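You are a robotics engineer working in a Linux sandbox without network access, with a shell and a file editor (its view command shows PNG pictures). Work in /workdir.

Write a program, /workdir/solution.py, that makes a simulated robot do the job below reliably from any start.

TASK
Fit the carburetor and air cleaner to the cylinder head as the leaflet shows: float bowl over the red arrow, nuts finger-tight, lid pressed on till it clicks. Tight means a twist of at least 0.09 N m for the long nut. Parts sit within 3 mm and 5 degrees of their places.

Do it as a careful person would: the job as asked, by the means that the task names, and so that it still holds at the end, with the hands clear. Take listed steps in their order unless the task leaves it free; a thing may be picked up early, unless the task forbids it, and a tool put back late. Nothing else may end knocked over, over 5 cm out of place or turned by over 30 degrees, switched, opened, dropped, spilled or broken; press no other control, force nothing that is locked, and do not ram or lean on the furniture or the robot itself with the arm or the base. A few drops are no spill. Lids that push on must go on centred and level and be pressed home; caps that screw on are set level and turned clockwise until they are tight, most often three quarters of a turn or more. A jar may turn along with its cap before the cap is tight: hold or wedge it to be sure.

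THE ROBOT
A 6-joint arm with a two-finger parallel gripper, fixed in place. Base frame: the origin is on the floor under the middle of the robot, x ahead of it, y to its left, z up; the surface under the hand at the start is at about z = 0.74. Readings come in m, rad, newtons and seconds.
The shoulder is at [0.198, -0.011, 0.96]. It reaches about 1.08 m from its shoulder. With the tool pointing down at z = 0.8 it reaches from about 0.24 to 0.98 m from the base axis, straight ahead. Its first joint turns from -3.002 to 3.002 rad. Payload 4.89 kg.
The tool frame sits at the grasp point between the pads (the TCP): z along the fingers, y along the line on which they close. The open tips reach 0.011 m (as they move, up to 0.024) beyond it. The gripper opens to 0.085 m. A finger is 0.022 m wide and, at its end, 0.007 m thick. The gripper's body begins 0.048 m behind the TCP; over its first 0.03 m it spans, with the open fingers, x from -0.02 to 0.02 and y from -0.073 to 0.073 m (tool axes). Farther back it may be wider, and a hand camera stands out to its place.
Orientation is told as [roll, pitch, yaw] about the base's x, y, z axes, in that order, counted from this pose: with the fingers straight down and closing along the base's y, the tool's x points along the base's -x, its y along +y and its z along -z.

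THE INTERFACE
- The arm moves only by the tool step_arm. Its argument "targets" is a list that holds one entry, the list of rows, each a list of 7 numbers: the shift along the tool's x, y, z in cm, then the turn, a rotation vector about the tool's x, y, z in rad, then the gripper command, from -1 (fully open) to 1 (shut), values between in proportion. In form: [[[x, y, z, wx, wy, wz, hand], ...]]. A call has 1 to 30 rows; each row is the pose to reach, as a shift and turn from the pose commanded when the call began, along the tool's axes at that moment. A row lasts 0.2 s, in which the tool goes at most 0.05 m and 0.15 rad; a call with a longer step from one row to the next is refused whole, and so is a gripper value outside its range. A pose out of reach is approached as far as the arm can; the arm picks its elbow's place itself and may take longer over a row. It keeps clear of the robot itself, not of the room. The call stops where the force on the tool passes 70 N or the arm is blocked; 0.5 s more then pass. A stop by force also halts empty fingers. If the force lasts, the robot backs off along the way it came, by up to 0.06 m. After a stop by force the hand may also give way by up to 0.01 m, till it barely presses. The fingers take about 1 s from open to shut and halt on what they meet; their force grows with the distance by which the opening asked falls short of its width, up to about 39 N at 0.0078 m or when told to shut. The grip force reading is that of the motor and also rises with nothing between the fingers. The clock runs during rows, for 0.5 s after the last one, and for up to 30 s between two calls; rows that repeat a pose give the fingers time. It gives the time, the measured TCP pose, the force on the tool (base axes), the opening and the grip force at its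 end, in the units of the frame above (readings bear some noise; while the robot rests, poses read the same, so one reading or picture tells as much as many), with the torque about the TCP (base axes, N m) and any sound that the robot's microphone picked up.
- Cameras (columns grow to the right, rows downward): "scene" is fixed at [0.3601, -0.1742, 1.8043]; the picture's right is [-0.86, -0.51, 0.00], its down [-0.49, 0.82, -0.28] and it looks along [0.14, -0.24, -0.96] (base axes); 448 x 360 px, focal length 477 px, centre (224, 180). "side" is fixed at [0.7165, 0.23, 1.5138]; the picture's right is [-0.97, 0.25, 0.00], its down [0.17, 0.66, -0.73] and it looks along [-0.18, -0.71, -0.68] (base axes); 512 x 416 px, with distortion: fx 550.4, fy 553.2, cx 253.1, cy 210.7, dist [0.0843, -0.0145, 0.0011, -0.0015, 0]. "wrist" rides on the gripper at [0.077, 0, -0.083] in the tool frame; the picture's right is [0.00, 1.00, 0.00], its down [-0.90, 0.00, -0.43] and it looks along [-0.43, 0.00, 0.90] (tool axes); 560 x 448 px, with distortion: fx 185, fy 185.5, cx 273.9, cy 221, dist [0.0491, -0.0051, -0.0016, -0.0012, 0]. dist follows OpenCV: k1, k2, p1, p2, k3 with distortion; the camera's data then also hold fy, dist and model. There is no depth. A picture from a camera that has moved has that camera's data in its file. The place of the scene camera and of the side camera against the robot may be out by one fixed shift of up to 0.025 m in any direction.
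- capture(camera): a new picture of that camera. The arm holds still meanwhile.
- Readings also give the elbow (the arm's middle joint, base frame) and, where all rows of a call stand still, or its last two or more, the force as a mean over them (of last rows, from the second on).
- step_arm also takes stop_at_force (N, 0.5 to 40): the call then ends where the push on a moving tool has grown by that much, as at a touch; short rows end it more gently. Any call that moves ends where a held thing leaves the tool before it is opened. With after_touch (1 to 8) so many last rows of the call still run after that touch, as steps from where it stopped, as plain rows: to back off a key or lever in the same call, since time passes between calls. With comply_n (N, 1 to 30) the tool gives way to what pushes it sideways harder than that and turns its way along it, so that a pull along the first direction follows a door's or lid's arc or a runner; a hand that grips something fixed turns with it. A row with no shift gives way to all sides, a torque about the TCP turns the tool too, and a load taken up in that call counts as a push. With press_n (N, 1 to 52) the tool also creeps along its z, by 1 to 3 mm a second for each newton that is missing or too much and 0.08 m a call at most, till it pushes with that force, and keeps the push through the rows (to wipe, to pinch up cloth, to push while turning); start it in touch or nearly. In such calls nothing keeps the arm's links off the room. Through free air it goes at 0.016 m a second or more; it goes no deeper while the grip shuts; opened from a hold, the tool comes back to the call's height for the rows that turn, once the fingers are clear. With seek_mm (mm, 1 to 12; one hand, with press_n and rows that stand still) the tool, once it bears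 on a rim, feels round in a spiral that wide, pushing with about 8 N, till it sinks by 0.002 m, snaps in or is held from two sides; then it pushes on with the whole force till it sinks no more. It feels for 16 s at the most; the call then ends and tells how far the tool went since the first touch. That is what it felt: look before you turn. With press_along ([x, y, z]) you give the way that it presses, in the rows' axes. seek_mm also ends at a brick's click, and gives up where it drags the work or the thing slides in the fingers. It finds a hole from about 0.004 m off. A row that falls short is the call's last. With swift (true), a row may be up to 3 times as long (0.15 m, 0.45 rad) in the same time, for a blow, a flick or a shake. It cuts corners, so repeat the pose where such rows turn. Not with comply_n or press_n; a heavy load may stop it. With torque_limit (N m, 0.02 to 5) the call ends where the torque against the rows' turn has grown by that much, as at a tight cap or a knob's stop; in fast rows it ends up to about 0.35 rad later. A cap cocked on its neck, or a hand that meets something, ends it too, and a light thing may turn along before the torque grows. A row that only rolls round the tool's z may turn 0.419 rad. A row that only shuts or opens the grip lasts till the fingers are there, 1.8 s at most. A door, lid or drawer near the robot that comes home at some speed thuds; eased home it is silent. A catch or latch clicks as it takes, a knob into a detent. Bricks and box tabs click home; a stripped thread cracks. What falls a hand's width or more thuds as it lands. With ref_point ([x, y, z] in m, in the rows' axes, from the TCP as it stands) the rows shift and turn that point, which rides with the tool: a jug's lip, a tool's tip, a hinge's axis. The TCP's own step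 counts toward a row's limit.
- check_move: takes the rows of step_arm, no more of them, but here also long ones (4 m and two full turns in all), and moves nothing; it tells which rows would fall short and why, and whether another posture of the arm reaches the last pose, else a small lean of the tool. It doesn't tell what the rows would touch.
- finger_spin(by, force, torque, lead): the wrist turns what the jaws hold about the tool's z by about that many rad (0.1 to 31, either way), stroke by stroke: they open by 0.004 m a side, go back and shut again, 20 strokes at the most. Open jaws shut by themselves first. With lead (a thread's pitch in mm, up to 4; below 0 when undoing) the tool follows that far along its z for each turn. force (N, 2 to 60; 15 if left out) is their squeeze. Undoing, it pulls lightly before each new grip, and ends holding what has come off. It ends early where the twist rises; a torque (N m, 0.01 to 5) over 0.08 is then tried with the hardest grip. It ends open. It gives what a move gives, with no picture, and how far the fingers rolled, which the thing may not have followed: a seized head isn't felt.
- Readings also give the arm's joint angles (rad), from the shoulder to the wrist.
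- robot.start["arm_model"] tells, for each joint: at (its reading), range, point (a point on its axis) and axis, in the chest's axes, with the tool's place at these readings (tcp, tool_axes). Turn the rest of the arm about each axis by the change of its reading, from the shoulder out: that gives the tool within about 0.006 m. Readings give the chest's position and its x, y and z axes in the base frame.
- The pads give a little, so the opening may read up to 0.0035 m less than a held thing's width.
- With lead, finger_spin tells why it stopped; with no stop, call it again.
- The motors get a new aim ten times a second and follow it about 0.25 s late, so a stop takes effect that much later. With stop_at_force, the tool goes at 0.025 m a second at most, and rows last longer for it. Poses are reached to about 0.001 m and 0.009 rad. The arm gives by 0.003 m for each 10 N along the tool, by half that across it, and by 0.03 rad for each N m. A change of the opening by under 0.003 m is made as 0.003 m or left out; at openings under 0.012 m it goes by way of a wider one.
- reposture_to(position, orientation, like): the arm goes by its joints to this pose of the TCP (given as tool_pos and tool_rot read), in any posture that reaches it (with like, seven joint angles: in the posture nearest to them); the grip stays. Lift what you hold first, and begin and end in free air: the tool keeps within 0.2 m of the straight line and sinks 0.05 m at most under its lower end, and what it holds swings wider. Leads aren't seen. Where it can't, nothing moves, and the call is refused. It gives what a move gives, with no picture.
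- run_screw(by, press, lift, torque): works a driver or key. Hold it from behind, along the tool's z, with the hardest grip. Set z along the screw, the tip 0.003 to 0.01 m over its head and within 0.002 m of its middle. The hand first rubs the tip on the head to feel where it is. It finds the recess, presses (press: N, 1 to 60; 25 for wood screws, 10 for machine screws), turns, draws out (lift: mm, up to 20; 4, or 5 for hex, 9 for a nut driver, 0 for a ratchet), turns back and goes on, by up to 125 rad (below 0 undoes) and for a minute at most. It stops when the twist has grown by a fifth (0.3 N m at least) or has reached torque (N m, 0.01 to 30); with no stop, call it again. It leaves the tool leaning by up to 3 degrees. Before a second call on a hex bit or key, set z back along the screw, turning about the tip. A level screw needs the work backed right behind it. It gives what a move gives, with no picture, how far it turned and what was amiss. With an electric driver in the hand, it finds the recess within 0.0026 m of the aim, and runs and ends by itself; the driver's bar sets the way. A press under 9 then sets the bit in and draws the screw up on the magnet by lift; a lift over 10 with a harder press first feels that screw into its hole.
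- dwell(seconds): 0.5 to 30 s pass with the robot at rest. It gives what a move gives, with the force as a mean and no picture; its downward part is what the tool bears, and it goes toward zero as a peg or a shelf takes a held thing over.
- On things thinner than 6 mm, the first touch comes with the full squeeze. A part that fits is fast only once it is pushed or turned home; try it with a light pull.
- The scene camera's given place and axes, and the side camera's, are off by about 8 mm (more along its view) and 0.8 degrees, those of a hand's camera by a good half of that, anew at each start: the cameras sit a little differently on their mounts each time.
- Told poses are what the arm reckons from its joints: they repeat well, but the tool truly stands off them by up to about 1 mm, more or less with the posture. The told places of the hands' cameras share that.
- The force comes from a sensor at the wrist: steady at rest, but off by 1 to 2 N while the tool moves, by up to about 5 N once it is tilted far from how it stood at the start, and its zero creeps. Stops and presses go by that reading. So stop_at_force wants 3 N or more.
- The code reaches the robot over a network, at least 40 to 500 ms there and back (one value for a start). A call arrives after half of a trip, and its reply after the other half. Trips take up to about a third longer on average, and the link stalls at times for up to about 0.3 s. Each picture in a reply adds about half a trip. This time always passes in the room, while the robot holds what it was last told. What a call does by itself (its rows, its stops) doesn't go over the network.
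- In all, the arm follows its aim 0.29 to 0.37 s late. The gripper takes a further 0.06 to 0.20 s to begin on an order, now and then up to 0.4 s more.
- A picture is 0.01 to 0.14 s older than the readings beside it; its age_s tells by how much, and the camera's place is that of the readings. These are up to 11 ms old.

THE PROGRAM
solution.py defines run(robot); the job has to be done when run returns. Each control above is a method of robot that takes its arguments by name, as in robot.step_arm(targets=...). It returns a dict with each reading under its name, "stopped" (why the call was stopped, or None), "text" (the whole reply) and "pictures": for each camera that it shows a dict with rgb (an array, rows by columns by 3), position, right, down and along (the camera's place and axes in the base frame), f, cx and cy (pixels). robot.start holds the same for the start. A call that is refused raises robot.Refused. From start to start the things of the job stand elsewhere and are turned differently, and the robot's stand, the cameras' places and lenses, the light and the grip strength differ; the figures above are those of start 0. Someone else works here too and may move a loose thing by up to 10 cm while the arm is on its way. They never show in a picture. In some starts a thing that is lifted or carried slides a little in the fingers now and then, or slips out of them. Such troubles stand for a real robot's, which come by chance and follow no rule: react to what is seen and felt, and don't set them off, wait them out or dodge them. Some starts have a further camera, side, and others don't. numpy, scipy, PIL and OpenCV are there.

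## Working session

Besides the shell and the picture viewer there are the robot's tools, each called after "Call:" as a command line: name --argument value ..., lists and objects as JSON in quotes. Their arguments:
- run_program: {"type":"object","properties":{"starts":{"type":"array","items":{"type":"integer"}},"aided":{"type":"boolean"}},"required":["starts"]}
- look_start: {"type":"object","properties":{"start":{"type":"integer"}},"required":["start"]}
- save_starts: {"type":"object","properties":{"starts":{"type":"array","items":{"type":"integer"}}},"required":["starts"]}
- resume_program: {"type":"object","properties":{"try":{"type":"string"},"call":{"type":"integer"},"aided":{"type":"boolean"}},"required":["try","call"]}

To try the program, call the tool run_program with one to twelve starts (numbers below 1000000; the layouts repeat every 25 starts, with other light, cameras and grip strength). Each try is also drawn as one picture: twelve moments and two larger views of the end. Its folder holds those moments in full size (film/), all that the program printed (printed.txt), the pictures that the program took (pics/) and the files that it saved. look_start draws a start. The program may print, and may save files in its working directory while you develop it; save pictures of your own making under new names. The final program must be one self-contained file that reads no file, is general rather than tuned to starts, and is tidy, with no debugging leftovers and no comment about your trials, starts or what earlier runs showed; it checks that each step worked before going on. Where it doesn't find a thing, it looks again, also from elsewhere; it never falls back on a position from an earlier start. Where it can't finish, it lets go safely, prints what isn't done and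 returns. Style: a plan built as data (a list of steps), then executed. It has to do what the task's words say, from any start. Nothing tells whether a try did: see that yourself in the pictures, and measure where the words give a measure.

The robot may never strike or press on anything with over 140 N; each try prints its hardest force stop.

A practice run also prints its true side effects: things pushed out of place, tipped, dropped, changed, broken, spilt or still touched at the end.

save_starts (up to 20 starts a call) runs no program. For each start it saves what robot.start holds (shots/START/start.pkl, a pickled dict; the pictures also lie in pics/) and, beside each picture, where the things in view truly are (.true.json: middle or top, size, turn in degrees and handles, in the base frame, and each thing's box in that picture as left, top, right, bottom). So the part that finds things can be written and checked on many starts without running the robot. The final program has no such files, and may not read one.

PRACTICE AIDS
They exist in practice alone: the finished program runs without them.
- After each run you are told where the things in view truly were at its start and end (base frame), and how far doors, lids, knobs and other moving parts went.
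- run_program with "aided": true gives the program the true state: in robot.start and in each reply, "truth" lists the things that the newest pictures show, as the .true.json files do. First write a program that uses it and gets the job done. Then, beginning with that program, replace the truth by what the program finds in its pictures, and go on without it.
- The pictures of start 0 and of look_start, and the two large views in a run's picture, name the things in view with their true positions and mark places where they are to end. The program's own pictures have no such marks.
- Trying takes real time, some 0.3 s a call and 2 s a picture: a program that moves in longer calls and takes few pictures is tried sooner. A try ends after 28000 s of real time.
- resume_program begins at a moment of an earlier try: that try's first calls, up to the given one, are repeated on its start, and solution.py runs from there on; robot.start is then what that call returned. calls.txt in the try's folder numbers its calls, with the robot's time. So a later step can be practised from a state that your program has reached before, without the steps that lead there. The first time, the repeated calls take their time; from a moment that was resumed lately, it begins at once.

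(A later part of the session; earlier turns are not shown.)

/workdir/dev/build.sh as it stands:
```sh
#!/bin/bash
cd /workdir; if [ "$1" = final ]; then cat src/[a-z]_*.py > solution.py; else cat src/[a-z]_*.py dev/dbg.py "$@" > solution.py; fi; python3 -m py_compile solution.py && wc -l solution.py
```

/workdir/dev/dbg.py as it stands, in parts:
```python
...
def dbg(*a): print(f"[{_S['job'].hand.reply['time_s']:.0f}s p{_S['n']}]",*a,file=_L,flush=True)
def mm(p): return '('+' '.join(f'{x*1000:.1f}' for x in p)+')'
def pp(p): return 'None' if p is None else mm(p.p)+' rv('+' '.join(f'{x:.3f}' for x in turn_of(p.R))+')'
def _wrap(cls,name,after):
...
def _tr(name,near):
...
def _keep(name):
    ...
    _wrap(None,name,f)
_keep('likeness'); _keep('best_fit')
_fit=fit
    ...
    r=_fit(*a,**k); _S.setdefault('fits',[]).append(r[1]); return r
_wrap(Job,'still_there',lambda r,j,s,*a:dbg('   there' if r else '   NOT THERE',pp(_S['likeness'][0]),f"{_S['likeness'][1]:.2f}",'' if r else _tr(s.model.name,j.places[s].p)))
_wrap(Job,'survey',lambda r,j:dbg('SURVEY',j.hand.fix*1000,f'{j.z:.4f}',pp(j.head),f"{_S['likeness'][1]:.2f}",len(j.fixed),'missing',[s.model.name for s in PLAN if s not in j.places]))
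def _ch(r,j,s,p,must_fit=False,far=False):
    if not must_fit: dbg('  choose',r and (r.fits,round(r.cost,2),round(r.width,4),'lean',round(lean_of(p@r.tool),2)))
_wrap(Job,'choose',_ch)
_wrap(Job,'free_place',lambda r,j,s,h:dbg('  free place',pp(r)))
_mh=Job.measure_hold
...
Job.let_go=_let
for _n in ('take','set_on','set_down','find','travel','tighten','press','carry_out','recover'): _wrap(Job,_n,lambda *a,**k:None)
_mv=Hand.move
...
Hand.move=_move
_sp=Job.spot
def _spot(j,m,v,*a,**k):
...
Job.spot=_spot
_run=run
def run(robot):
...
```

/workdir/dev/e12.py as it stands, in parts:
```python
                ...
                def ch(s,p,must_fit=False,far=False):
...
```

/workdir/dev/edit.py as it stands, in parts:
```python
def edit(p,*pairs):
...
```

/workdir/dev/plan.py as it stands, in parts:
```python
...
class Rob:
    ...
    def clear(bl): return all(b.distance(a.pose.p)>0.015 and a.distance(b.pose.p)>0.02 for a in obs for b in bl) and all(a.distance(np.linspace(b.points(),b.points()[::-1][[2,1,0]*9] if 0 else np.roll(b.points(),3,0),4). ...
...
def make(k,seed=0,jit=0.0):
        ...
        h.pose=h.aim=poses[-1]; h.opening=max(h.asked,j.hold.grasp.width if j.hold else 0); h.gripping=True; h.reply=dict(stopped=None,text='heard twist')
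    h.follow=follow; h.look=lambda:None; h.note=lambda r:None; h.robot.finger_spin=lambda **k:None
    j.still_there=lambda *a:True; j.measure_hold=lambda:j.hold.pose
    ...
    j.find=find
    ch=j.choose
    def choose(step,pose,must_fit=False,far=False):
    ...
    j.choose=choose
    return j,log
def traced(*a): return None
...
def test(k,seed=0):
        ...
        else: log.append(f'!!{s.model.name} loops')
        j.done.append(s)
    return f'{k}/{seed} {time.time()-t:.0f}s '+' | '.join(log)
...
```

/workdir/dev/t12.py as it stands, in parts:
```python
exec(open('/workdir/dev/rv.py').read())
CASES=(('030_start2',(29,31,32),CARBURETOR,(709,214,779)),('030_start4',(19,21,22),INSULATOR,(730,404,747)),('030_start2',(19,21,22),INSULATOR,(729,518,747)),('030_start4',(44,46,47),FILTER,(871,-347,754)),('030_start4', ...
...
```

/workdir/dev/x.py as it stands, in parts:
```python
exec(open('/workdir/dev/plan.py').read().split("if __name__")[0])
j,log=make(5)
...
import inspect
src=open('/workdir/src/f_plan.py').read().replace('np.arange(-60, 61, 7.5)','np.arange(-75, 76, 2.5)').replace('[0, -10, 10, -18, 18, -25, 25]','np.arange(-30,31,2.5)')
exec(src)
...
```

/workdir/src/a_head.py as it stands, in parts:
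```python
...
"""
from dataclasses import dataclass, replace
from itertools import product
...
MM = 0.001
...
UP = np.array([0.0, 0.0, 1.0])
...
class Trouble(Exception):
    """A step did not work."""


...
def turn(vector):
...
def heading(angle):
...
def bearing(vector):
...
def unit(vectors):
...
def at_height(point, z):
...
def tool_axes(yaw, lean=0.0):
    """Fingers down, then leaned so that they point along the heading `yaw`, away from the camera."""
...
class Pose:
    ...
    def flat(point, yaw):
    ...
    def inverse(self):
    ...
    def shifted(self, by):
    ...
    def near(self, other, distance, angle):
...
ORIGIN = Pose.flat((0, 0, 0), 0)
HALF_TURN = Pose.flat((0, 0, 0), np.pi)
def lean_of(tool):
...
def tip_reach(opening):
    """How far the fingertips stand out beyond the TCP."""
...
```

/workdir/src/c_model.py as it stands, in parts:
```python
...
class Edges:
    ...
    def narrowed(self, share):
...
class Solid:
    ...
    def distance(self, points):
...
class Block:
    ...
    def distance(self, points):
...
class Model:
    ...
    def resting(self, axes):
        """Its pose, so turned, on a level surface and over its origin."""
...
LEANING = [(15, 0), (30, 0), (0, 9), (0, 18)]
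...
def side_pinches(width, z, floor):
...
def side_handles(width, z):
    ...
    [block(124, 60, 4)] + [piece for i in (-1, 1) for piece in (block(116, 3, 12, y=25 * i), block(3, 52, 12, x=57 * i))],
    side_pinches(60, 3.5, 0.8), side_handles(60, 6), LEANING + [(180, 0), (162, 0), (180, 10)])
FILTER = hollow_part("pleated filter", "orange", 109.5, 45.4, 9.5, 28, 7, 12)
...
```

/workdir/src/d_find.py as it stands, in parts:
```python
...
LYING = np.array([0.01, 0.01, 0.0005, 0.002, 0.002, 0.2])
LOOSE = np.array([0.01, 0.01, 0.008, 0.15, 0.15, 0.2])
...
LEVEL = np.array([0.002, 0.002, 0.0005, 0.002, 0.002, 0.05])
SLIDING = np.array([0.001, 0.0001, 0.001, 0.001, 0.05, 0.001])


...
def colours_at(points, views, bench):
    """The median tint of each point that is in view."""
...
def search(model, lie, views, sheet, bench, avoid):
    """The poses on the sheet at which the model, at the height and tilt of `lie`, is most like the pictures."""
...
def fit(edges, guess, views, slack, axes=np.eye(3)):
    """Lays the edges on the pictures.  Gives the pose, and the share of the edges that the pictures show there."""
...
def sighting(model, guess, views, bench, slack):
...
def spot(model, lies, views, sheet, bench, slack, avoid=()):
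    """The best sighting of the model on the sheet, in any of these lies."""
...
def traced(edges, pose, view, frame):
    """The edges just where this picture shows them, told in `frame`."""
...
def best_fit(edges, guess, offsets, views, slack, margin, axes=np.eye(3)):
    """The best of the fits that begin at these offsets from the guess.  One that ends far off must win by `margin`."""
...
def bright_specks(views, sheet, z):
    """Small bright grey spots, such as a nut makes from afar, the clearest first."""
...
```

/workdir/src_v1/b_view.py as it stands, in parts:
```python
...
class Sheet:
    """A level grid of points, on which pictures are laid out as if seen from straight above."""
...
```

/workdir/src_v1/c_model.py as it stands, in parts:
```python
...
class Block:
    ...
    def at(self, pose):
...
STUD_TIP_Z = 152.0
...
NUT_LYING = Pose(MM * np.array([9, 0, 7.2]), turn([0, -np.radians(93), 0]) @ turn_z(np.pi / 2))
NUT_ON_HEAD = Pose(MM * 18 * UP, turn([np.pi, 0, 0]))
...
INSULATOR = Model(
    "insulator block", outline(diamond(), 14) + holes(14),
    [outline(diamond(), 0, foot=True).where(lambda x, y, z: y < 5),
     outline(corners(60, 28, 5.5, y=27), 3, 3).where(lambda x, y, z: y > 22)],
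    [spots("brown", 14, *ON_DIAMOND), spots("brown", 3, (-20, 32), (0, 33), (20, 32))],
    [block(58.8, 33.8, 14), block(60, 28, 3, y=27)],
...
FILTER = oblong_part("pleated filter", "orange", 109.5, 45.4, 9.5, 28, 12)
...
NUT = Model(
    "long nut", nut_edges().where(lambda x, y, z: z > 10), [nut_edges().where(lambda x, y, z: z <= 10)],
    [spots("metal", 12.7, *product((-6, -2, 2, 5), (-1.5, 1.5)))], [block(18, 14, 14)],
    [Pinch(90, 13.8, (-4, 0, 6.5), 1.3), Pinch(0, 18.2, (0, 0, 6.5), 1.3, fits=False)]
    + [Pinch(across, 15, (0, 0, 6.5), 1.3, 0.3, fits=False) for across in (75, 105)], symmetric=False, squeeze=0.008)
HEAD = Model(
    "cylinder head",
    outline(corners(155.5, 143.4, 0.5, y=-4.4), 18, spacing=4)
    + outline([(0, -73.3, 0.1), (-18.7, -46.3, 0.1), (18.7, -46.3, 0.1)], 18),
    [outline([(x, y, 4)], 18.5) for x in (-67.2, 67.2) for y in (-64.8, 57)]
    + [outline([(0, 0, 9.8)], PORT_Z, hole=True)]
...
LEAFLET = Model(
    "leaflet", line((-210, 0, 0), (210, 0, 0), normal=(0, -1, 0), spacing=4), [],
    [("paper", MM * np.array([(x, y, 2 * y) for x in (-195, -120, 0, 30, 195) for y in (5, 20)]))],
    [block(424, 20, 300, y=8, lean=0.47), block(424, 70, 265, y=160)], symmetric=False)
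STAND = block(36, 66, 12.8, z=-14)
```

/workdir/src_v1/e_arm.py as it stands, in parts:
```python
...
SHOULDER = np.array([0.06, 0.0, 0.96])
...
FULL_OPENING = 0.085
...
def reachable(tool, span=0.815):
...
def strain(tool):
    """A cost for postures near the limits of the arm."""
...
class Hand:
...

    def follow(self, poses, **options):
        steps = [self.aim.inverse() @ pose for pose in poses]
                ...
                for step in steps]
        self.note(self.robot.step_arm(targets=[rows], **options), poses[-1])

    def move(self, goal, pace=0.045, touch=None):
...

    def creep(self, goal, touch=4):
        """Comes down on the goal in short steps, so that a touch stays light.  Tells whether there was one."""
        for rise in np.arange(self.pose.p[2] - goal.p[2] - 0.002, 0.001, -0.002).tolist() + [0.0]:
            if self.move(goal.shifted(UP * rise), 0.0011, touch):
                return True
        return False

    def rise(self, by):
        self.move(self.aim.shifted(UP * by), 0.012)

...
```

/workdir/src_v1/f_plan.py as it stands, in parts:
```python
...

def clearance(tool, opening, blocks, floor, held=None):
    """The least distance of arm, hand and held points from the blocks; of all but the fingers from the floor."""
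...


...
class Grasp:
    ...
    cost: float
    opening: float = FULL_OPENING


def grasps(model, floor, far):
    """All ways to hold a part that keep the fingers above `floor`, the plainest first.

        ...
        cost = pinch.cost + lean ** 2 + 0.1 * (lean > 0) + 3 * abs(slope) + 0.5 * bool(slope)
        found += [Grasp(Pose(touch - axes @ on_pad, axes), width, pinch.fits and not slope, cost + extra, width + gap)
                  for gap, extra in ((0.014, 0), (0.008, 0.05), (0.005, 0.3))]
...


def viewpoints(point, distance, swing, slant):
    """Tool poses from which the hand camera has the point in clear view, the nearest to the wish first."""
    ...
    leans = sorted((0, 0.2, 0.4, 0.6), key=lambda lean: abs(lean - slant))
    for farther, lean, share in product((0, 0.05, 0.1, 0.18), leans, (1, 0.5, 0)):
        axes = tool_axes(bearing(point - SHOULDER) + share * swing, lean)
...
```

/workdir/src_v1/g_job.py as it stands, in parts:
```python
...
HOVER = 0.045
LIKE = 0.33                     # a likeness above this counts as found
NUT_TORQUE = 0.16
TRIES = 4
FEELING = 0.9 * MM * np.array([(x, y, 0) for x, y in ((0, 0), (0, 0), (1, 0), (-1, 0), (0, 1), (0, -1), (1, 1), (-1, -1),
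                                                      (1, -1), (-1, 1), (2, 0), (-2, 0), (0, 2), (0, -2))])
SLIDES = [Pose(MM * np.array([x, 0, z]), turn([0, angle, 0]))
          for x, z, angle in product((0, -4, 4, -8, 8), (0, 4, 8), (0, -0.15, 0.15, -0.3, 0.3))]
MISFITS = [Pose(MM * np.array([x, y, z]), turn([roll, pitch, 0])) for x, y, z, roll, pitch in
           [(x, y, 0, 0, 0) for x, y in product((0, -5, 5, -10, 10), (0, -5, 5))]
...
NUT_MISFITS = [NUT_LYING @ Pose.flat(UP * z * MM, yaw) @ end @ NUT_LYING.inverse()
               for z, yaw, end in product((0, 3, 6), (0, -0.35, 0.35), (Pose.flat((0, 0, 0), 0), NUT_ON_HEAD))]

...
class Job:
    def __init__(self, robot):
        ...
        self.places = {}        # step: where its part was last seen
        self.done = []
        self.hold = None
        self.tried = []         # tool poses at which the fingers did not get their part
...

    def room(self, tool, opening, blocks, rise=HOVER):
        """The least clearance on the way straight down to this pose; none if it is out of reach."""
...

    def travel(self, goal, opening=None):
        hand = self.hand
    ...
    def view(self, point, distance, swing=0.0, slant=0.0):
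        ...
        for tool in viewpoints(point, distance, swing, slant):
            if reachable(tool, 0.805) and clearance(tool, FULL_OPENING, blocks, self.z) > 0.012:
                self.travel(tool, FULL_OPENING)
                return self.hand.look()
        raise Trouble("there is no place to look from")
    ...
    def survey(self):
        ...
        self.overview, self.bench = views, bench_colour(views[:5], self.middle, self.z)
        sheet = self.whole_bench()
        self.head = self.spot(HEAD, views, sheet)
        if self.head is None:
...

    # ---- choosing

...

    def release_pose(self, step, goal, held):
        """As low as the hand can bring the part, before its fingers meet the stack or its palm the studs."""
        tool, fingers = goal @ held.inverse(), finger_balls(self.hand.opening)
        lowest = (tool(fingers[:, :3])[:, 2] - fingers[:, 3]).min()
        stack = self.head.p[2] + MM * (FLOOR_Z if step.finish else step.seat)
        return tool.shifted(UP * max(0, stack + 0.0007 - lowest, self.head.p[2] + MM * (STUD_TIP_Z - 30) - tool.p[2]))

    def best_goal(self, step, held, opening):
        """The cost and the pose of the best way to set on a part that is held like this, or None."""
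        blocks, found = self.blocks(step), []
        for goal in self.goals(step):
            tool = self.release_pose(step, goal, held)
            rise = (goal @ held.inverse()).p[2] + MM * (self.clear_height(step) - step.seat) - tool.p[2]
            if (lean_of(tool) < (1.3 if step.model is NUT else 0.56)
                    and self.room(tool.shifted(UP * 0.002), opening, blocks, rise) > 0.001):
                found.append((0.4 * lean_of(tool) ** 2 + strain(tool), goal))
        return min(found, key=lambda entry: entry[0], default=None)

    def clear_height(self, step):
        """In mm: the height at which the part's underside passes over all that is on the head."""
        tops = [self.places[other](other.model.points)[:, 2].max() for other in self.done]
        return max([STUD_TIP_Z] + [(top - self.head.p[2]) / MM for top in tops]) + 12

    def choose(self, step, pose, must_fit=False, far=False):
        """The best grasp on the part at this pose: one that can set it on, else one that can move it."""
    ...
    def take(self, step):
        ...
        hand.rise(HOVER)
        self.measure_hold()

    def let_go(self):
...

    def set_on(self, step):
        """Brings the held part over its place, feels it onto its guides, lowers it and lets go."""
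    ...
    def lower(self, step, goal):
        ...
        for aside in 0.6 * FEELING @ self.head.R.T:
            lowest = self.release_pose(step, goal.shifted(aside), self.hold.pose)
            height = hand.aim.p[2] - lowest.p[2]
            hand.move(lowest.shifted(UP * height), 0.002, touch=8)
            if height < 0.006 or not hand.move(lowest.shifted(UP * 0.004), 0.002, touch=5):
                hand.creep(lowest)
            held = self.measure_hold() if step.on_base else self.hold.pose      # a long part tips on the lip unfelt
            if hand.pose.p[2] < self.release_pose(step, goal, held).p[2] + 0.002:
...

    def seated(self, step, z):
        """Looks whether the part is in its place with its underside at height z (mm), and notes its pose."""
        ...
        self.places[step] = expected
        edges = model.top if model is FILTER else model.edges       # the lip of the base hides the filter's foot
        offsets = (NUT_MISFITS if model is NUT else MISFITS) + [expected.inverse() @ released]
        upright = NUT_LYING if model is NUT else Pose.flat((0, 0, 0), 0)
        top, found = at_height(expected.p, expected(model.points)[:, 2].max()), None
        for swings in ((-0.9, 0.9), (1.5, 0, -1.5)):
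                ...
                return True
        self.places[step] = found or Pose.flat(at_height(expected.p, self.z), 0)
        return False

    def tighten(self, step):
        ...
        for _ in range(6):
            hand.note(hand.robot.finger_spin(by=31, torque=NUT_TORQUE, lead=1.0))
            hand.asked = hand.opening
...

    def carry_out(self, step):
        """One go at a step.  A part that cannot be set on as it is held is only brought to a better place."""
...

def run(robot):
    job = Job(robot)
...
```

View /workdir/v/a.png

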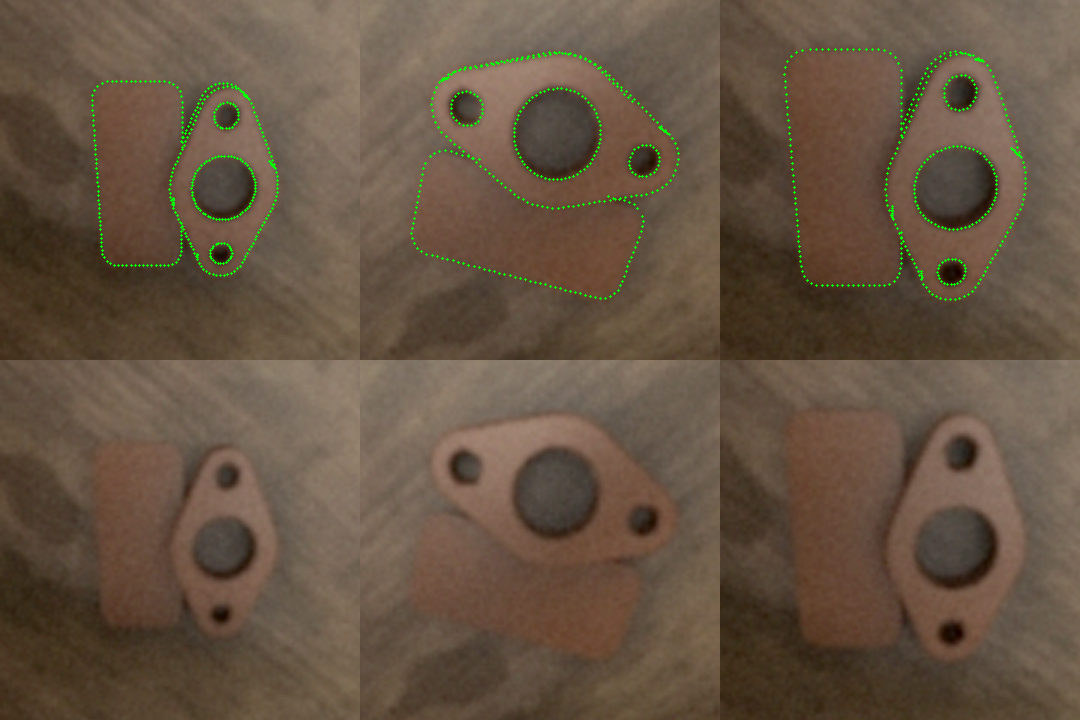

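```bash
cd /workdir && cat > /tmp/ed2.py <<'E'
import sys; sys.path.insert(0,'/workdir/dev')
from edit import edit
edit('src/e_arm.py',
('''        self.note(self.robot.step_arm(targets=[rows], **options), poses[-1])
''','''        self.order("step_arm", poses[-1], targets=[rows], **options)
'''),
('''    def follow(self, poses''','''    def order(self, control, aim=None, **arguments):
        try:
            self.note(getattr(self.robot, control)(**arguments), aim)
        except self.robot.Refused as refusal:
            raise Trouble(f"the robot refused a move ({refusal})")

    def follow(self, poses'''),
(('    def creep(','    def rise('),'''    def creep(self, goal, touch=4):
        """Nears the goal in short steps, so that a touch stays light.  Tells whether there was one."""
        back = self.aim.p - goal.p
        return any(self.move(goal.shifted(unit(back) * left), 0.0011, touch)
                   for left in [*np.arange(np.linalg.norm(back) - 0.002, 0.001, -0.002), 0.0])

'''),
)
edit('src/f_plan.py',
('''def clearance(''','''def lowest(balls, tool):
    return (tool(balls[:, :3])[:, 2] - balls[:, 3]).min()


def clearance('''),
('''    opening: float = FULL_OPENING

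''','''    opening: float
    approach: np.ndarray        # in the part's frame: the side from which the hand comes

'''),
('''pinch.fits and not slope, cost + extra, width + gap)''','''pinch.fits and not slope, cost + extra, width + gap, UP)'''),
(('def viewpoints(','    for farther'),'''def stances(model, held):
    """Ways to stand a held part on the bench that leave room for the hand, the most upright first."""
    fingers = held.R[2]
    for limit in np.arange(1.3, -0.1, -0.1):
        stance = model.resting(turn(unit(np.cross(UP, fingers)) * max(0, lean_of(held.inverse()) - limit)))
        tool, width = stance @ held.inverse(), 2 * np.abs(held(model.corners)[:, 1]).max()
        if lowest(body_balls(min(width, 0.06) + 0.012), tool) > 0.008:
            yield stance


def rescues(model, pose, floor):
    """All ways to pick up a part however it lies, first those by which it can be set down most upright."""
    found = []
    for (axis, width, middle), side, lean in product(model.handles, (-1, 1), np.radians(np.arange(-64, 65, 8))):
        across, width = side * pose.R @ axis, MM * width
        yaw, slope = bearing(across) - np.pi / 2, np.arcsin(np.clip(across[2], -1, 1))
        roll = turn(heading(yaw) * slope)
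        axes = pose.R.T @ roll @ tool_axes(yaw, lean)
        for (depth, aside), gap in product(product((0.012, 0.008, 0.005, 0.002), (0, -0.007, 0.007)), (0.016, 0.008)):
            tool = Pose(MM * np.array(middle) - axes @ [aside, 0, tip_reach(width) - depth], axes)
            fingers, body = finger_balls(width + 0.004), body_balls(width + gap)
            if (lowest(finger_balls(width + gap), pose @ tool) > floor and lowest(body, pose @ tool) > floor + 0.006
                    and all((solid.distance(tool(balls[:, :3])) > balls[:, 3] - 0.001).all()
                            for solid in model.edges.solids for balls in (fingers, body))):
                tilt = next((stance.tilt for stance in stances(model, tool.inverse())), np.pi)
                cost = (1.5 * tilt + 0.3 * lean ** 2 + 0.8 * abs(slope) + 30 * (0.012 - depth) + 20 * (0.016 - gap)
                        + 10 * abs(aside) + 4 * np.linalg.norm(MM * np.array(middle) - model.centre))
                found.append(Grasp(tool, width, False, cost, width + gap, roll[:, 2] @ pose.R))
    return sorted(found, key=lambda grasp: grasp.cost)


def viewpoints(point, distance, swing, slant):
    """Tool poses from which the hand camera has the point in clear view, the nearest to the wish first."""
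    sight = turn(Y * -np.interp(distance, [0.09, 0.13], [0, 0.25])) @ Z
    leans = sorted((0, 0.2, 0.4, 0.6), key=lambda lean: abs(lean - slant))
'''),
)
edit('src/g_job.py',
('TRIES = 4','TRIES = 10'),
('LIKE = 0.33                     # a likeness above this counts as found','LIKE = 0.3                      # a likeness above this counts as found'),
('''SLIDES = [Pose(MM * np.array([x, 0, z]), turn([0, angle, 0]))
          for x, z, angle in product((0, -4, 4, -8, 8), (0, 4, 8), (0, -0.15, 0.15, -0.3, 0.3))]
''','''SLIDES = [Pose.flat(MM * np.array([x, 0, z]), 0) for x, z in product((0, -3, 3, -6, 6, -9, 9), (0, 3, 6, 9))]
SWINGS = [Pose(slide.p, turn(Y * angle)) for slide in SLIDES[::2] for angle in (-0.15, 0.15, -0.3, 0.3)]
'''),
("(Pose.flat((0, 0, 0), 0), NUT_ON_HEAD)","(ORIGIN, NUT_ON_HEAD)"),
('''        self.done = []
''','''        self.fallen = set()     # steps whose parts may not lie right side up
        self.done = []
'''),
(('    def room(self','    def travel'),'''    def room(self, tool, opening, blocks, rise=HOVER, approach=UP):
        """The least clearance on the way down to this pose; none if it is out of reach."""
        if not (reachable(tool) and reachable(tool.shifted(approach * rise))):
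            return 0.0
        least = np.inf
        for shift in np.outer((0, 0.025, 0.05, 0.075, 0.1), approach):
            if least > 0:
                least = min(least, clearance(tool.shifted(shift), opening, blocks, self.z + 0.006))
        return least

'''),
('''            if reachable(tool, 0.805) and clearance(tool, FULL_OPENING, blocks, self.z) > 0.012:
                self.travel(tool, FULL_OPENING)
                return''','''            if (reachable(tool, 0.805) and clearance(tool, FULL_OPENING, blocks, self.z) > 0.012
                    and lowest(finger_balls(FULL_OPENING), tool) > self.z + 0.016):
                self.travel(tool, FULL_OPENING)
                return'''),
(('        sheet = self.whole_bench()\n        self.head','    # ---- choosing'),'''        sheet, level = self.whole_bench(), ORIGIN.shifted(UP * self.z)
        head = spot(HEAD, [level], views, sheet, self.bench, LYING)
        if head.like < LIKE / 2:
            others = self.sweep(radius - 0.15, 1.04, (0.4, 0.13, -0.13, -0.4), 0.8)
            head = spot(HEAD, [level], others, sheet, self.bench, LYING)
        if head.like < LIKE / 2:
            raise Trouble("the cylinder head was not found")
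        self.head, self.fixed = head.pose, [piece.at(head.pose) for piece in HEAD.bulk]
        for score, pose in search(LEAFLET, level, views, sheet, self.bench, ())[:2]:
            if score > 0.4 and pose.R[:, 1] @ heading(ahead) > 0:
                self.fixed += [piece.at(pose) for piece in LEAFLET.bulk]
        for step in sorted(PLAN, key=lambda step: step.model is NUT):
            for guess in self.locate(step, views)[:1]:
                self.places[step] = guess
        self.fixed += [STAND.at(pose) for step, pose in self.places.items() if step.model.rest]
        self.area = cv2.convexHull(np.float32([pose.p[:2] for pose in (self.head, *self.places.values())]))
        close = [self.view(self.head(UP * STUD_TIP_Z * MM), 0.14, swing) for swing in (-1.4, 1.4, 0)]
        head = sighting(HEAD, self.head, close, self.bench, LYING)
        if head.like < LIKE:
            raise Trouble("the cylinder head could not be measured")
        self.head = head.pose

    def sight(self, step, views, sheet, heights=()):
        """The best sighting of the step's part on the sheet: on the bench, its stand, or things of these heights."""
        model, fallen = step.model, step in self.fallen
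        lies = [ORIGIN.shifted(UP * z) for z in {self.z, self.z + model.rest, *heights}]
        lies += [lie.shifted(UP * self.z) for lie in model.lies() if fallen]
        avoid = [piece.at(pose) for other, pose in self.places.items() for piece in other.model.bulk
                 if other is not step and other.model is model]
        avoid += [] if fallen else self.fixed[:len(HEAD.bulk)]
        return spot(model, lies, views, sheet, self.bench, LOOSE if fallen else LYING, avoid)

    def locate(self, step, views):
        """Where on the bench the step's part may be, as well as pictures from afar can tell, the likeliest first."""
        if step.model is NUT:
            taken = self.blocks(step)
            return [Pose.flat(at_height(speck, self.z), 0)
                    for speck in bright_specks(views, self.whole_bench(), self.z + 0.009)
                    if np.hypot(*(speck - SHOULDER)[:2]) < 1.0
                    and all(piece.distance(speck) > 0.008 for piece in taken)][:4]
        seen = self.sight(step, views, self.whole_bench())
        return [seen.pose] if seen.like > LIKE / 2 else []

    def look_round(self, step, middle, radius):
        """Looks for the step's part within about this radius of a point, and notes its pose."""
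        model, fallen, wide = step.model, step in self.fallen, radius > 0.05
        heights = {piece.points()[:, 2].max() for piece in self.blocks(step) if fallen and piece.half[:2].min() > 0.012
                   and piece.distance(at_height(middle, piece.pose.p[2])) < radius}
        heights = {z for z in heights if z < self.z + 0.2}
        point = at_height(middle, max([self.z] + [z for z in heights if z < middle[2]]))
        if model is NUT:
            stands = [(0.07 + radius, swing, 0.0 if wide else 0.4) for swing in (-1.5, 1.5, 0)]
        elif fallen:
            stands = [(0.13 + radius, swing, 0.0 if wide else slant) for swing, slant in ((-1.3, 0.6), (1.3, 0.6), (0, 0))]
        else:
            stands = [(0.13 + radius, swing, 0.0) for swing in ((0,) if model.symmetric else (1.3, 0))]
        try:
            views = [self.view(point, *stand) for stand in stands]
        except Trouble:
            return False
        sheet = Sheet(middle, radius + 0.07, radius + 0.07, 0.002 if fallen and model is not NUT else 0.001)
        seen = self.sight(step, views, sheet, heights)
        if seen.like < LIKE * (0.5 if wide else 0.8 if fallen else 1):
            return False
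        pose = seen.pose
        if (abs(pose.R[2, 0]) < 0.25) if model is NUT else (pose.tilt < 0.08):
            z = min({self.z, self.z + model.rest, *heights}, key=lambda z: abs(z - pose(model.corners)[:, 2].min()))
            level = Pose.flat(at_height(pose(model.centre), z), pose.yaw) @ model.resting(np.eye(3))
            pose = fit(model.edges, level, views, LYING)[0] if fallen else pose
        self.places[step] = pose
        return True

    def find(self, step):
        """Looks where the part was last seen, then round about, then all over the bench."""
        def centre():
            return self.places[step](step.model.centre)

        def guesses():
            if step in self.places:
                if step not in self.fallen:
                    yield centre()
                self.fallen.add(step)
                if self.look_round(step, centre(), 0.1):
                    yield centre()
            for radius, z, swing in ((0.72, 0.98, 0.0), (0.5, 0.98, 0.0), (0.62, 1.04, 1.2)):
                for pose in self.locate(step, self.sweep(radius, z, np.arange(-0.54, 0.55, 0.18), swing)):
                    self.places[step] = pose
                    yield centre()
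                self.fallen.add(step)

        if not any(self.look_round(step, guess, 0.02) for guess in guesses()):
            raise Lost("it was not found")

    def measure_hold(self):
        """Looks whether the part has slid in the fingers, and gives its pose in the tool frame."""
        hold, hand = self.hold, self.hand
        views = [hand.look()]
        before = hand.pose @ hold.pads
        pads, share = fit(hold.outline, before, views, SLIDING, before.R)
        if share < 0.6:
            pads, share = best_fit(hold.outline, before, SLIDES, views, SLIDING, 0.2, before.R)
        if share < 0.45:
            swung = best_fit(hold.outline, before, SWINGS, views, SWINGING, 0.0, before.R)
            pads, share = swung if swung[1] > share + 0.15 else (pads, share)
        if share < 0.3 or not hand.gripping:
            raise Trouble("it is not seen in the fingers")
        hold.pads = hand.pose.inverse() @ pads
        return hold.pose

'''),
(('    def release_pose(','    def clear_height'),'''    def release_pose(self, step, goal, held):
        """As low as the hand can bring the part, before its fingers meet the stack or its palm the studs."""
        tool = goal @ held.inverse()
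        stack = self.head.p[2] + MM * (FLOOR_Z if step.finish else step.seat)
        return tool.shifted(UP * max(0, stack + 0.0007 - lowest(finger_balls(self.hand.opening), tool),
                                     self.head.p[2] + MM * (STUD_TIP_Z - 30) - tool.p[2]))

    def room_to_set(self, step, goal, held, opening, blocks):
        tool = self.release_pose(step, goal, held)
        rise = (goal @ held.inverse()).p[2] + MM * (self.clear_height(step) - step.seat) - tool.p[2]
        return self.room(tool.shifted(UP * 0.002), opening, blocks, rise)

    def best_goal(self, step, held, opening):
        """The cost and the pose of the best way to set on a part that is held like this, or None."""
        blocks, found = self.blocks(step), []
        for goal in self.goals(step):
            tool = self.release_pose(step, goal, held)
            if (lean_of(tool) < (1.3 if step.model is NUT else 0.56)
                    and self.room_to_set(step, goal, held, opening, blocks) > 0.001):
                found.append((0.4 * lean_of(tool) ** 2 + strain(tool), goal))
        return min(found, key=lambda entry: entry[0], default=None)

'''),
(('    def choose(','    def set_on('),'''    def choose(self, step, pose, options, must_fit=False):
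        """The best of these grasps on the part at this pose: one that can set it on, else one that can move it."""
        blocks, best = self.blocks(step), (np.inf, None)
        for grasp in options:
            if grasp.cost > best[0]:
                break
            tool = pose @ grasp.tool
            room = self.room(tool, grasp.opening, blocks, HOVER, pose.R @ grasp.approach) if grasp.fits or not must_fit else 0
            if room > (0.012 if must_fit else 0.001):
                goal = grasp.fits and self.best_goal(step, grasp.tool.inverse(), grasp.opening)
                if goal or not must_fit:
                    cost = (grasp.cost + (goal[0] if goal else 2.0) + strain(tool) + 150 * max(0, 0.005 - room)
                            + sum(tool.near(other, 0.003, 0.05) for other in self.tried))
                    best = min(best, (cost, replace(grasp, fits=bool(goal), cost=cost)), key=lambda entry: entry[0])
        return best[1]

    def grasp_for(self, step):
        model, pose, floor = step.model, self.places[step], self.z + 0.0006
        for far in (False, True) if pose.tilt < 0.08 else ():
            grasp = self.choose(step, pose, grasps(model, floor - pose.p[2], far))
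            if grasp:
                return grasp
        grasp = self.choose(step, pose, rescues(model, pose, floor + 0.0006))
        if grasp is None:
            raise Lost("it cannot be reached")
        return grasp

    def bare_places(self, step, near):
        """Points of the bench with room for the step's part, the nearest first."""
        blocks, points = self.blocks(step), Sheet(self.middle, 0.5, 0.5, 0.03)
        points = points.point(points.cells, self.z).reshape(-1, 3)
        size = np.linalg.norm(step.model.points[:, :2], axis=1).max() + 0.02
        for point in points[np.argsort(np.linalg.norm(points - near, axis=1))]:
            if (0.4 < np.hypot(*(point - SHOULDER)[:2]) < 0.84
                    and cv2.pointPolygonTest(self.area, tuple(map(float, point[:2])), True) > -0.03
                    and all(piece.distance(point) > size for piece in blocks)):
                disc = Sheet(point, size, size, 0.008)
                colours = colours_at(disc.point(disc.cells, self.z).reshape(-1, 3), self.overview, self.bench)
                if len(colours) and np.mean(np.any(np.abs(colours) > (0.55, 0.16, 0.16), 1)) < 0.03:
                    yield point

    def free_place(self, step, held):
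        """A pose on the bench in which the held part can be set down, and from which it can be taken well."""
        model, here, blocks = step.model, self.hand.pose @ held, self.blocks(step)
        points, options = list(self.bare_places(step, here.p)), grasps(model, 0.0006, False)
        for stance, point, turned in product(stances(model, held), points, sorted(np.arange(-6, 6) * np.pi / 6, key=abs)):
            level = Pose.flat(point, here.yaw + turned)
            if self.room(level @ stance @ held.inverse(), self.hold.grasp.opening, blocks) > 0.004:
                grasp = self.choose(step, level, options, must_fit=True)
                if grasp and grasp.cost < (0.95 if model is NUT else 0.15):
                    return level @ stance
        raise Trouble("there is no free place to set it down")

    # ---- handling

    def still_there(self, step, distance, angle):
        """Looks at the part from where the hand is, and tells whether it lies as it was noted."""
        before = self.places[step]
        seen = sighting(step.model, before, [self.hand.look()], self.bench, LYING)
        if seen.like > LIKE:
            self.places[step] = seen.pose
        return seen.like > LIKE / 2 and seen.pose.near(before, distance, angle)

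    def take(self, step):
        hand, model = self.hand, step.model
        if not self.on_stack(step):
            self.find(step)
        grasp = self.grasp_for(step)
        approach = self.places[step].R @ grasp.approach
        self.travel((self.places[step] @ grasp.tool).shifted(approach * HOVER), grasp.opening)
        if not self.still_there(step, 0.006, 0.15):
            raise Trouble("it is no longer where it was seen")
        tool = self.places[step] @ grasp.tool
        self.tried.append(tool)
        touched = hand.move(tool.shifted(approach * 0.006), 0.004, touch=5) or hand.creep(tool)
        if (touched and not hand.pose.near(tool, 0.0025, 0.05)) or not self.still_there(step, 0.003, 0.1):
            hand.move(tool.shifted(approach * HOVER), 0.012)
            raise Trouble("it is no longer where it was seen")
        hand.grip(grasp.width - (model.squeeze if grasp.fits else 0.014))
        if not hand.gripping:
            hand.grip(grasp.opening)
            raise Trouble("the fingers missed it")
        self.tried.clear()
        view, pads = hand.look(), Pose.flat(UP * (tip_reach(hand.opening) - 0.004), 0)
        held = grasp.tool.inverse().shifted(hand.pose.inverse()(self.places[step](grasp.tool.p)) * [1, 0, 1])
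        edges = model.edges.narrowed(hand.opening / grasp.width) if model.soft else model.edges
        outline = traced(edges, hand.pose @ held, view, hand.pose @ pads)
        self.hold, hand.carrying = Hold(step, grasp, pads, pads.inverse() @ held, outline), True
        hand.rise(HOVER)
        if grasp.fits:
            self.measure_hold()

    def let_go(self):
        hand, hold = self.hand, self.hold
        self.places[hold.step] = hand.pose @ hold.pose
        self.hold, hand.carrying = None, False
        hand.grip(hold.grasp.width + 0.011)

    def set_down(self, step):
        """Puts the held part on a free place of the bench, as upright as the hand can."""
        hand, hold = self.hand, self.hold
        place = self.free_place(step, hold.pose)
        tool = place @ hold.pose.inverse()
        self.travel(tool.shifted(UP * HOVER))
        if not hand.move(tool.shifted(UP * 0.005), 0.003, touch=4):
            hand.creep(tool.shifted(-UP * 0.001), touch=3)
        self.let_go()
        if place.tilt > 0.01:
            self.fallen.add(step)
            self.places[step] = Pose.flat(at_height(place(step.model.centre), self.z), place.yaw)
            hand.move(hand.aim.shifted(0.01 * UP - 0.025 * tool.R[:, 2]), 0.008)
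        hand.rise(HOVER)

'''),
('''            self.measure_hold()
            above =''','''            if self.room_to_set(step, goal, self.measure_hold(), self.hold.grasp.opening, self.blocks(step)) < -0.002:
                raise Trouble("it sits badly in the fingers")
            above ='''),
('''            lowest = self.release_pose(step, goal.shifted(aside), self.hold.pose)
            height = hand.aim.p[2] - lowest.p[2]
            hand.move(lowest.shifted(UP * height), 0.002, touch=8)
            if height < 0.006 or not hand.move(lowest.shifted(UP * 0.004), 0.002, touch=5):
                hand.creep(lowest)
''','''            end = self.release_pose(step, goal.shifted(aside), self.hold.pose)
            height = hand.aim.p[2] - end.p[2]
            hand.move(end.shifted(UP * height), 0.002, touch=8)
            if height < 0.006 or not hand.move(end.shifted(UP * 0.004), 0.002, touch=5):
                hand.creep(end)
'''),
('''    def seated(self, step, z):''','''    def on_stack(self, step):
        """Whether the step's part was last seen, or let go, over its place."""
        if step not in self.places:
            return False
        offset = self.places[step](step.model.centre) - self.seat(step).p
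        return np.hypot(*offset[:2]) < 0.03 and offset[2] > -0.02

    def seated(self, step, z):'''),
('model.top if model is FILTER else model.edges       # the lip','model.edges.above(12) if model is FILTER else model.edges       # the lip'),
('''        offsets = (NUT_MISFITS if model is NUT else MISFITS) + [expected.inverse() @ released]
        upright = NUT_LYING if model is NUT else Pose.flat((0, 0, 0), 0)
''','''        offsets, upright = (NUT_MISFITS, NUT_LYING) if model is NUT else (MISFITS, ORIGIN)
        offsets = offsets + [expected.inverse() @ released] + [HALF_TURN] * (model is INSULATOR)
'''),
('''        self.places[step] = found or Pose.flat(at_height(expected.p, self.z), 0)
''','''        self.places[step] = found or Pose.flat(at_height(expected.p, self.z), 0)
        self.fallen.add(step)
'''),
('hand.note(hand.robot.finger_spin(by=31, torque=NUT_TORQUE, lead=1.0))','hand.order("finger_spin", by=31, torque=NUT_TORQUE, lead=1.0)'),
(('    def carry_out(','def run(robot)'),'''    def recover(self, step, trouble):
        """Gets the hand empty and clear after a trouble."""
        print(f"{step.model.name}: {trouble}")
        hand = self.hand
        for _ in range(3):
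            with suppress(Trouble):
                if self.hold:
                    self.fallen.add(step)
                    hand.grip(hand.asked)
                if self.hold and hand.gripping:
                    hand.rise(0.02)
                    self.set_down(step)
        with suppress(Trouble):
            if self.hold and hand.gripping:
                hand.move(Pose(at_height(hand.aim.p, self.z), hand.aim.R), 0.002, touch=4)
        if self.hold:
            self.let_go()
            if not self.on_stack(step):
                self.places[step] = Pose.flat(at_height(self.places[step](step.model.centre), self.z), 0)
        with suppress(Trouble):
            hand.rise(0.03)

    def finish(self, step):
        """Tightens or presses a part that is set on.  Tells whether it then is home."""
        for _ in range(3):
            try:
                getattr(self, step.finish)(step)
                if self.seated(step, FLOOR_Z):
                    return True
            except Trouble as trouble:
                self.recover(step, trouble)
            if not self.on_stack(step):
                return False
        raise Lost("it does not go home")

    def carry_out(self, step):
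        """Works on a step till its part is seen in its place.

        A part that cannot be set on as it is held is first brought to a better place.
        """
        losses = 0
        for _ in range(TRIES):
            try:
                if not (self.on_stack(step) and self.seated(step, step.seat)):
                    self.take(step)
                    (self.set_on if self.hold.grasp.fits else self.set_down)(step)
                elif not step.finish or self.finish(step):
                    return
            except Trouble as trouble:
                self.recover(step, trouble)
                losses += isinstance(trouble, Lost)
            if losses > 1:
                break
        raise Trouble(f"the {step.model.name} could not be fitted")

    def run(self):
        self.survey()
        for step in PLAN:
            self.carry_out(step)
            self.done.append(step)
            print(f"{step.model.name}: fitted")


'''),
)
edit('src/a_head.py',
('from dataclasses','from contextlib import suppress\nfrom dataclasses'),
('''    """A step did not work."""
''','''    """A move or a check did not work."""


class Lost(Trouble):
    """Trying again in the same way is not likely to help."""
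'''))
edit('src/d_find.py',
('''SLIDING = np.array([0.001, 0.0001, 0.001, 0.001, 0.05, 0.001])
''','''SLIDING = np.array([0.001, 0.0001, 0.001, 0.001, 0.02, 0.001])
SWINGING = np.array([0.001, 0.0001, 0.001, 0.001, 0.06, 0.001])
'''))
E
python3 /tmp/ed2.py; diff <(sed -n '/^SLIDING/p;/^def fit/,/^    return posed/p' src_v1/d_find.py) <(sed -n '/^SLIDING/p;/^def fit/,/^    return posed/p' src/d_find.py)
```

```text
1,2c1,2
< SLIDING = np.array([0.001, 0.0001, 0.001, 0.001, 0.05, 0.001])
< def fit(edges, guess, views, slack, reaches=(4, 3, 2, 1.5, 1.5)):
---
> SLIDING = np.array([0.001, 0.0001, 0.001, 0.001, 0.02, 0.001])
> def fit(edges, guess, views, slack, axes=np.eye(3)):
5c5
<         return guess @ Pose(x[:3], turn(x[3:6]))
---
>         return Pose(guess.p + axes @ x[:3], turn(axes @ x[3:6]) @ guess.R)
9c9
<     for reach in reaches:
---
>     for reach in (4, 3, 2, 1.5, 1.5):
```

```bash
cd /workdir && cat > /tmp/ed3.py <<'E'
import sys; sys.path.insert(0,'/workdir/dev')
from edit import edit
edit('src/f_plan.py',
(('def stances(','def rescues'),'''def stances(model, held, width):
    """Ways to stand a held part on the bench that leave room for the hand, the most upright first."""
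    lean = lean_of(held.inverse())
    for tilt in np.arange(max(0, lean - 1.3), lean + 0.01, 0.12):
        stance = model.resting(turn(unit(np.cross(UP, held.R[2])) * tilt))
        stance = stance.shifted(UP * max(0, 0.0005 - lowest(finger_balls(width + 0.011), stance @ held.inverse())))
        if lowest(body_balls(width + 0.011), stance @ held.inverse()) > 0.012:
            yield stance


'''),
('stances(model, tool.inverse()))','stances(model, tool.inverse(), width))'),
)
edit('src/c_model.py',
('side_pinches(60, 3.5, 0.8), side_handles(60, 6), LEANING','side_pinches(60, 3.5, 0.8), side_handles(60, 2) + side_handles(52.3, 10),\n    LEANING'))
edit('src/g_job.py',
('(model.squeeze if grasp.fits else 0.014)','model.squeeze'),
('''        for stance, point, turned in product(stances(model, held), points, sorted(np.arange(-6, 6) * np.pi / 6, key=abs)):
''','''        turns = sorted(np.arange(-6, 6) * np.pi / 6, key=abs)
        for stance, point, turned in product(list(stances(model, held, self.hold.grasp.width))[:3], points, turns):
'''),
(('        avoid = [piece.at(pose) for other','        return spot(model'),'''        avoid = self.blocks(step) if model is NUT else [] if fallen else self.fixed[:len(HEAD.bulk)]
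'''),
)
edit('dev/dbg.py',
("_keep('likeness')","_keep('sighting')"),
("pp(_S['likeness'][0]),f\"{_S['likeness'][1]:.2f}\"","pp(_S['sighting'].pose),f\"{_S['sighting'].like:.2f}\""),
("f\"{_S['likeness'][1]:.2f}\",len","f\"{_S['sighting'].like:.2f}\",len"),
(("def _ch(","_wrap(Job,'free_place'"),'''_wrap(Job,'grasp_for',lambda r,j,s:dbg('  choose',(r.fits,round(r.cost,2),round(r.width,4),'lean',round(lean_of(j.places[s]@r.tool),2)),*([] if j.places[s].tilt<.08 else ['RESCUE',mm(r.tool.p),'slope',round((j.places[s]@r.tool).R[2,1],2)])))
'''),
("'carry_out','recover'):","'carry_out','finish'):"),
(("_sp=Job.spot","_run=run"),'''_sp=Job.sight
_sg=sighting
def sighting(*a):
    s=_sg(*a); _S.setdefault('all',[]).append(s); return s
def eul(p): return '['+' '.join(f'{x:.0f}' for x in np.degrees(Rotation.from_matrix(p.R).as_euler('xyz')))+']'
def _sight(j,step,v,*a,**k):
    _S['all']=[]; t=_t.process_time(); r=_sp(j,step,v,*a,**k); m=step.model
    o=max((e for e in _S['all'] if not any(e.pose.near(r.pose@q,.2,.5) for q in [ORIGIN,HALF_TURN][:1+m.symmetric])),key=lambda e:e.weight,default=None)
    if j.area is not None or r.like<0.4: dbg('spot',m.name,len(v),'FALLEN'*(step in j.fallen),mm(r.pose.p),eul(r.pose),f'{r.like:.2f} w{r.weight:.1f}',f'/{o.weight:.1f}' if o else '',f'{_t.process_time()-t:.0f}s',_tr(m.name,r.pose.p))
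    return r
Job.sight=_sight
_rc=Job.recover
def _recover(j,s,t):
    dbg('  recover',s.model.name,'held' if j.hold else '',mm(j.hand.pose.p)); _rc(j,s,t)
Job.recover=_recover
'''),
)
edit('dev/plan.py',
(("    ch=j.choose","    return j,log"),'''    ch=j.grasp_for
    def grasp_for(step):
        g=ch(step); pose=j.places[step]
        if g.cost>(0.6 if step.model is not NUT else 0.9): log.append(f"{step.model.name[-9:]}:{'' if g.fits else 'FETCH '}c{g.cost:.2f} l{np.degrees(lean_of(pose@g.tool)):.0f} o{(g.opening-g.width)*1000:.0f}")
        return g
    j.grasp_for=grasp_for
    def recover(s,t):
        log.append(f'!!{s.model.name}: {t} (held {bool(j.hold)})'); j.hold=None; j.places[s]=j.goals(s)[0]; j.hand.pose=j.hand.aim=Pose(j.head(UP*.3),tool_axes(bearing(j.head.p)))
    j.recover=recover
'''),
("h.note=lambda r:None; h.robot.finger_spin=lambda **k:None","h.order=lambda *a,**k:None"),
(("        for _ in range(3):\n            try:","        j.done.append"),'''        try: j.carry_out(s)
        except Trouble as e: log.append(f'!!!{e}')
'''),
)
E
python3 /tmp/ed3.py; dev/build.sh; export OMP_NUM_THREADS=1 OPENBLAS_NUM_THREADS=1; time python3 dev/plan.py "range(25)" "[0]" 2>&1 | cut -c1-220
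```

```text
1749 solution.py
0/0 7s 
1/0 10s tor block:c0.64 l23 o14 | long nut:FETCH c2.47 l8 o14
2/0 10s 
3/0 16s eaner lid:FETCH c3.41 l18 o14
4/0 8s cer plate:c1.32 l15 o14
5/0 10s arburetor:FETCH c4.39 l51 o14
6/0 12s or gasket:c0.83 l8 o5 | arburetor:FETCH c2.71 l45 o14 | long nut:FETCH c2.03 l0 o14
7/0 9s tor block:c0.91 l30 o14 | long nut:FETCH c2.26 l23 o14
8/0 9s cer plate:c0.71 l15 o14 | long nut:FETCH c2.04 l0 o14
9/0 7s 
10/0 8s cer plate:c0.74 l15 o8
11/0 14s long nut:FETCH c2.01 l0 o14 | long nut:FETCH c2.05 l0 o14
12/0 8s 
13/0 8s 
14/0 8s 
15/0 10s long nut:FETCH c2.00 l0 o14
16/0 10s long nut:c1.09 l23 o14 | long nut:FETCH c2.02 l0 o14
17/0 12s long nut:FETCH c2.24 l23 o14 | eaner lid:FETCH c4.12 l26 o14
18/0 9s long nut:c1.11 l23 o14
19/0 15s long nut:FETCH c2.15 l15 o14
20/0 6s long nut:c0.97 l23 o14
21/0 9s 
22/0 9s long nut:c0.97 l23 o14
23/0 9s tor block:c0.78 l30 o14
24/0 16s long nut:FETCH c2.15 l15 o14
real	2m12.819s
user	4m9.535s
sys	0m0.114s
```

Call:
run_program --starts '[8]' --aided true

```text
start 8: the program ran to its end; ended at 31 s after 18 calls; force stops 0; side effects: none; picture: runs/031_start8/film.png
truly, at the start (base frame, m): port gasket middle [0.573, 0.493, 0.755], turned -104.0 degrees; insulator block middle [0.662, 0.706, 0.747], turned 6.0 degrees; carburetor gasket middle [0.636, 0.477, 0.755], turned -104.0 degrees; carburetor middle [0.707, 0.608, 0.766], turned 107.0 degrees; spacer plate middle [0.699, 0.461, 0.756], turned -104.0 degrees; air cleaner base middle [0.487, 0.343, 0.746], turned 102.0 degrees; pleated filter middle [0.593, 0.091, 0.754], turned -46.0 degrees; foam pad middle [0.718, 0.118, 0.744], turned -88.0 degrees; long nut middle [0.643, 0.218, 0.747], turned 94.0 degrees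; long nut middle [0.841, -0.019, 0.747], turned -21.0 degrees; air cleaner lid middle [0.637, -0.078, 0.761], turned -133.0 degrees; gasket stand middle [0.636, 0.477, 0.747], turned -104.0 degrees
truly, at the end (base frame, m): port gasket middle [0.573, 0.493, 0.755], turned -104.0 degrees; insulator block middle [0.662, 0.706, 0.747], turned 6.0 degrees; carburetor gasket middle [0.636, 0.477, 0.755], turned -104.0 degrees; carburetor middle [0.707, 0.608, 0.766], turned 107.0 degrees; spacer plate middle [0.699, 0.461, 0.756], turned -104.0 degrees; air cleaner base middle [0.487, 0.343, 0.746], turned 102.0 degrees; pleated filter middle [0.593, 0.091, 0.754], turned -46.0 degrees; foam pad middle [0.718, 0.118, 0.744], turned -88.0 degrees; long nut middle [0.643, 0.218, 0.747], turned 94.0 degrees; long nut middle [0.841, -0.019, 0.747], turned -21.0 degrees; air cleaner lid middle [0.637, -0.078, 0.761], turned -133.0 degrees; gasket stand middle [0.636, 0.477, 0.747], turned -104.0 degrees
CRASH TypeError("'numpy.ndarray' object is not callable")
```

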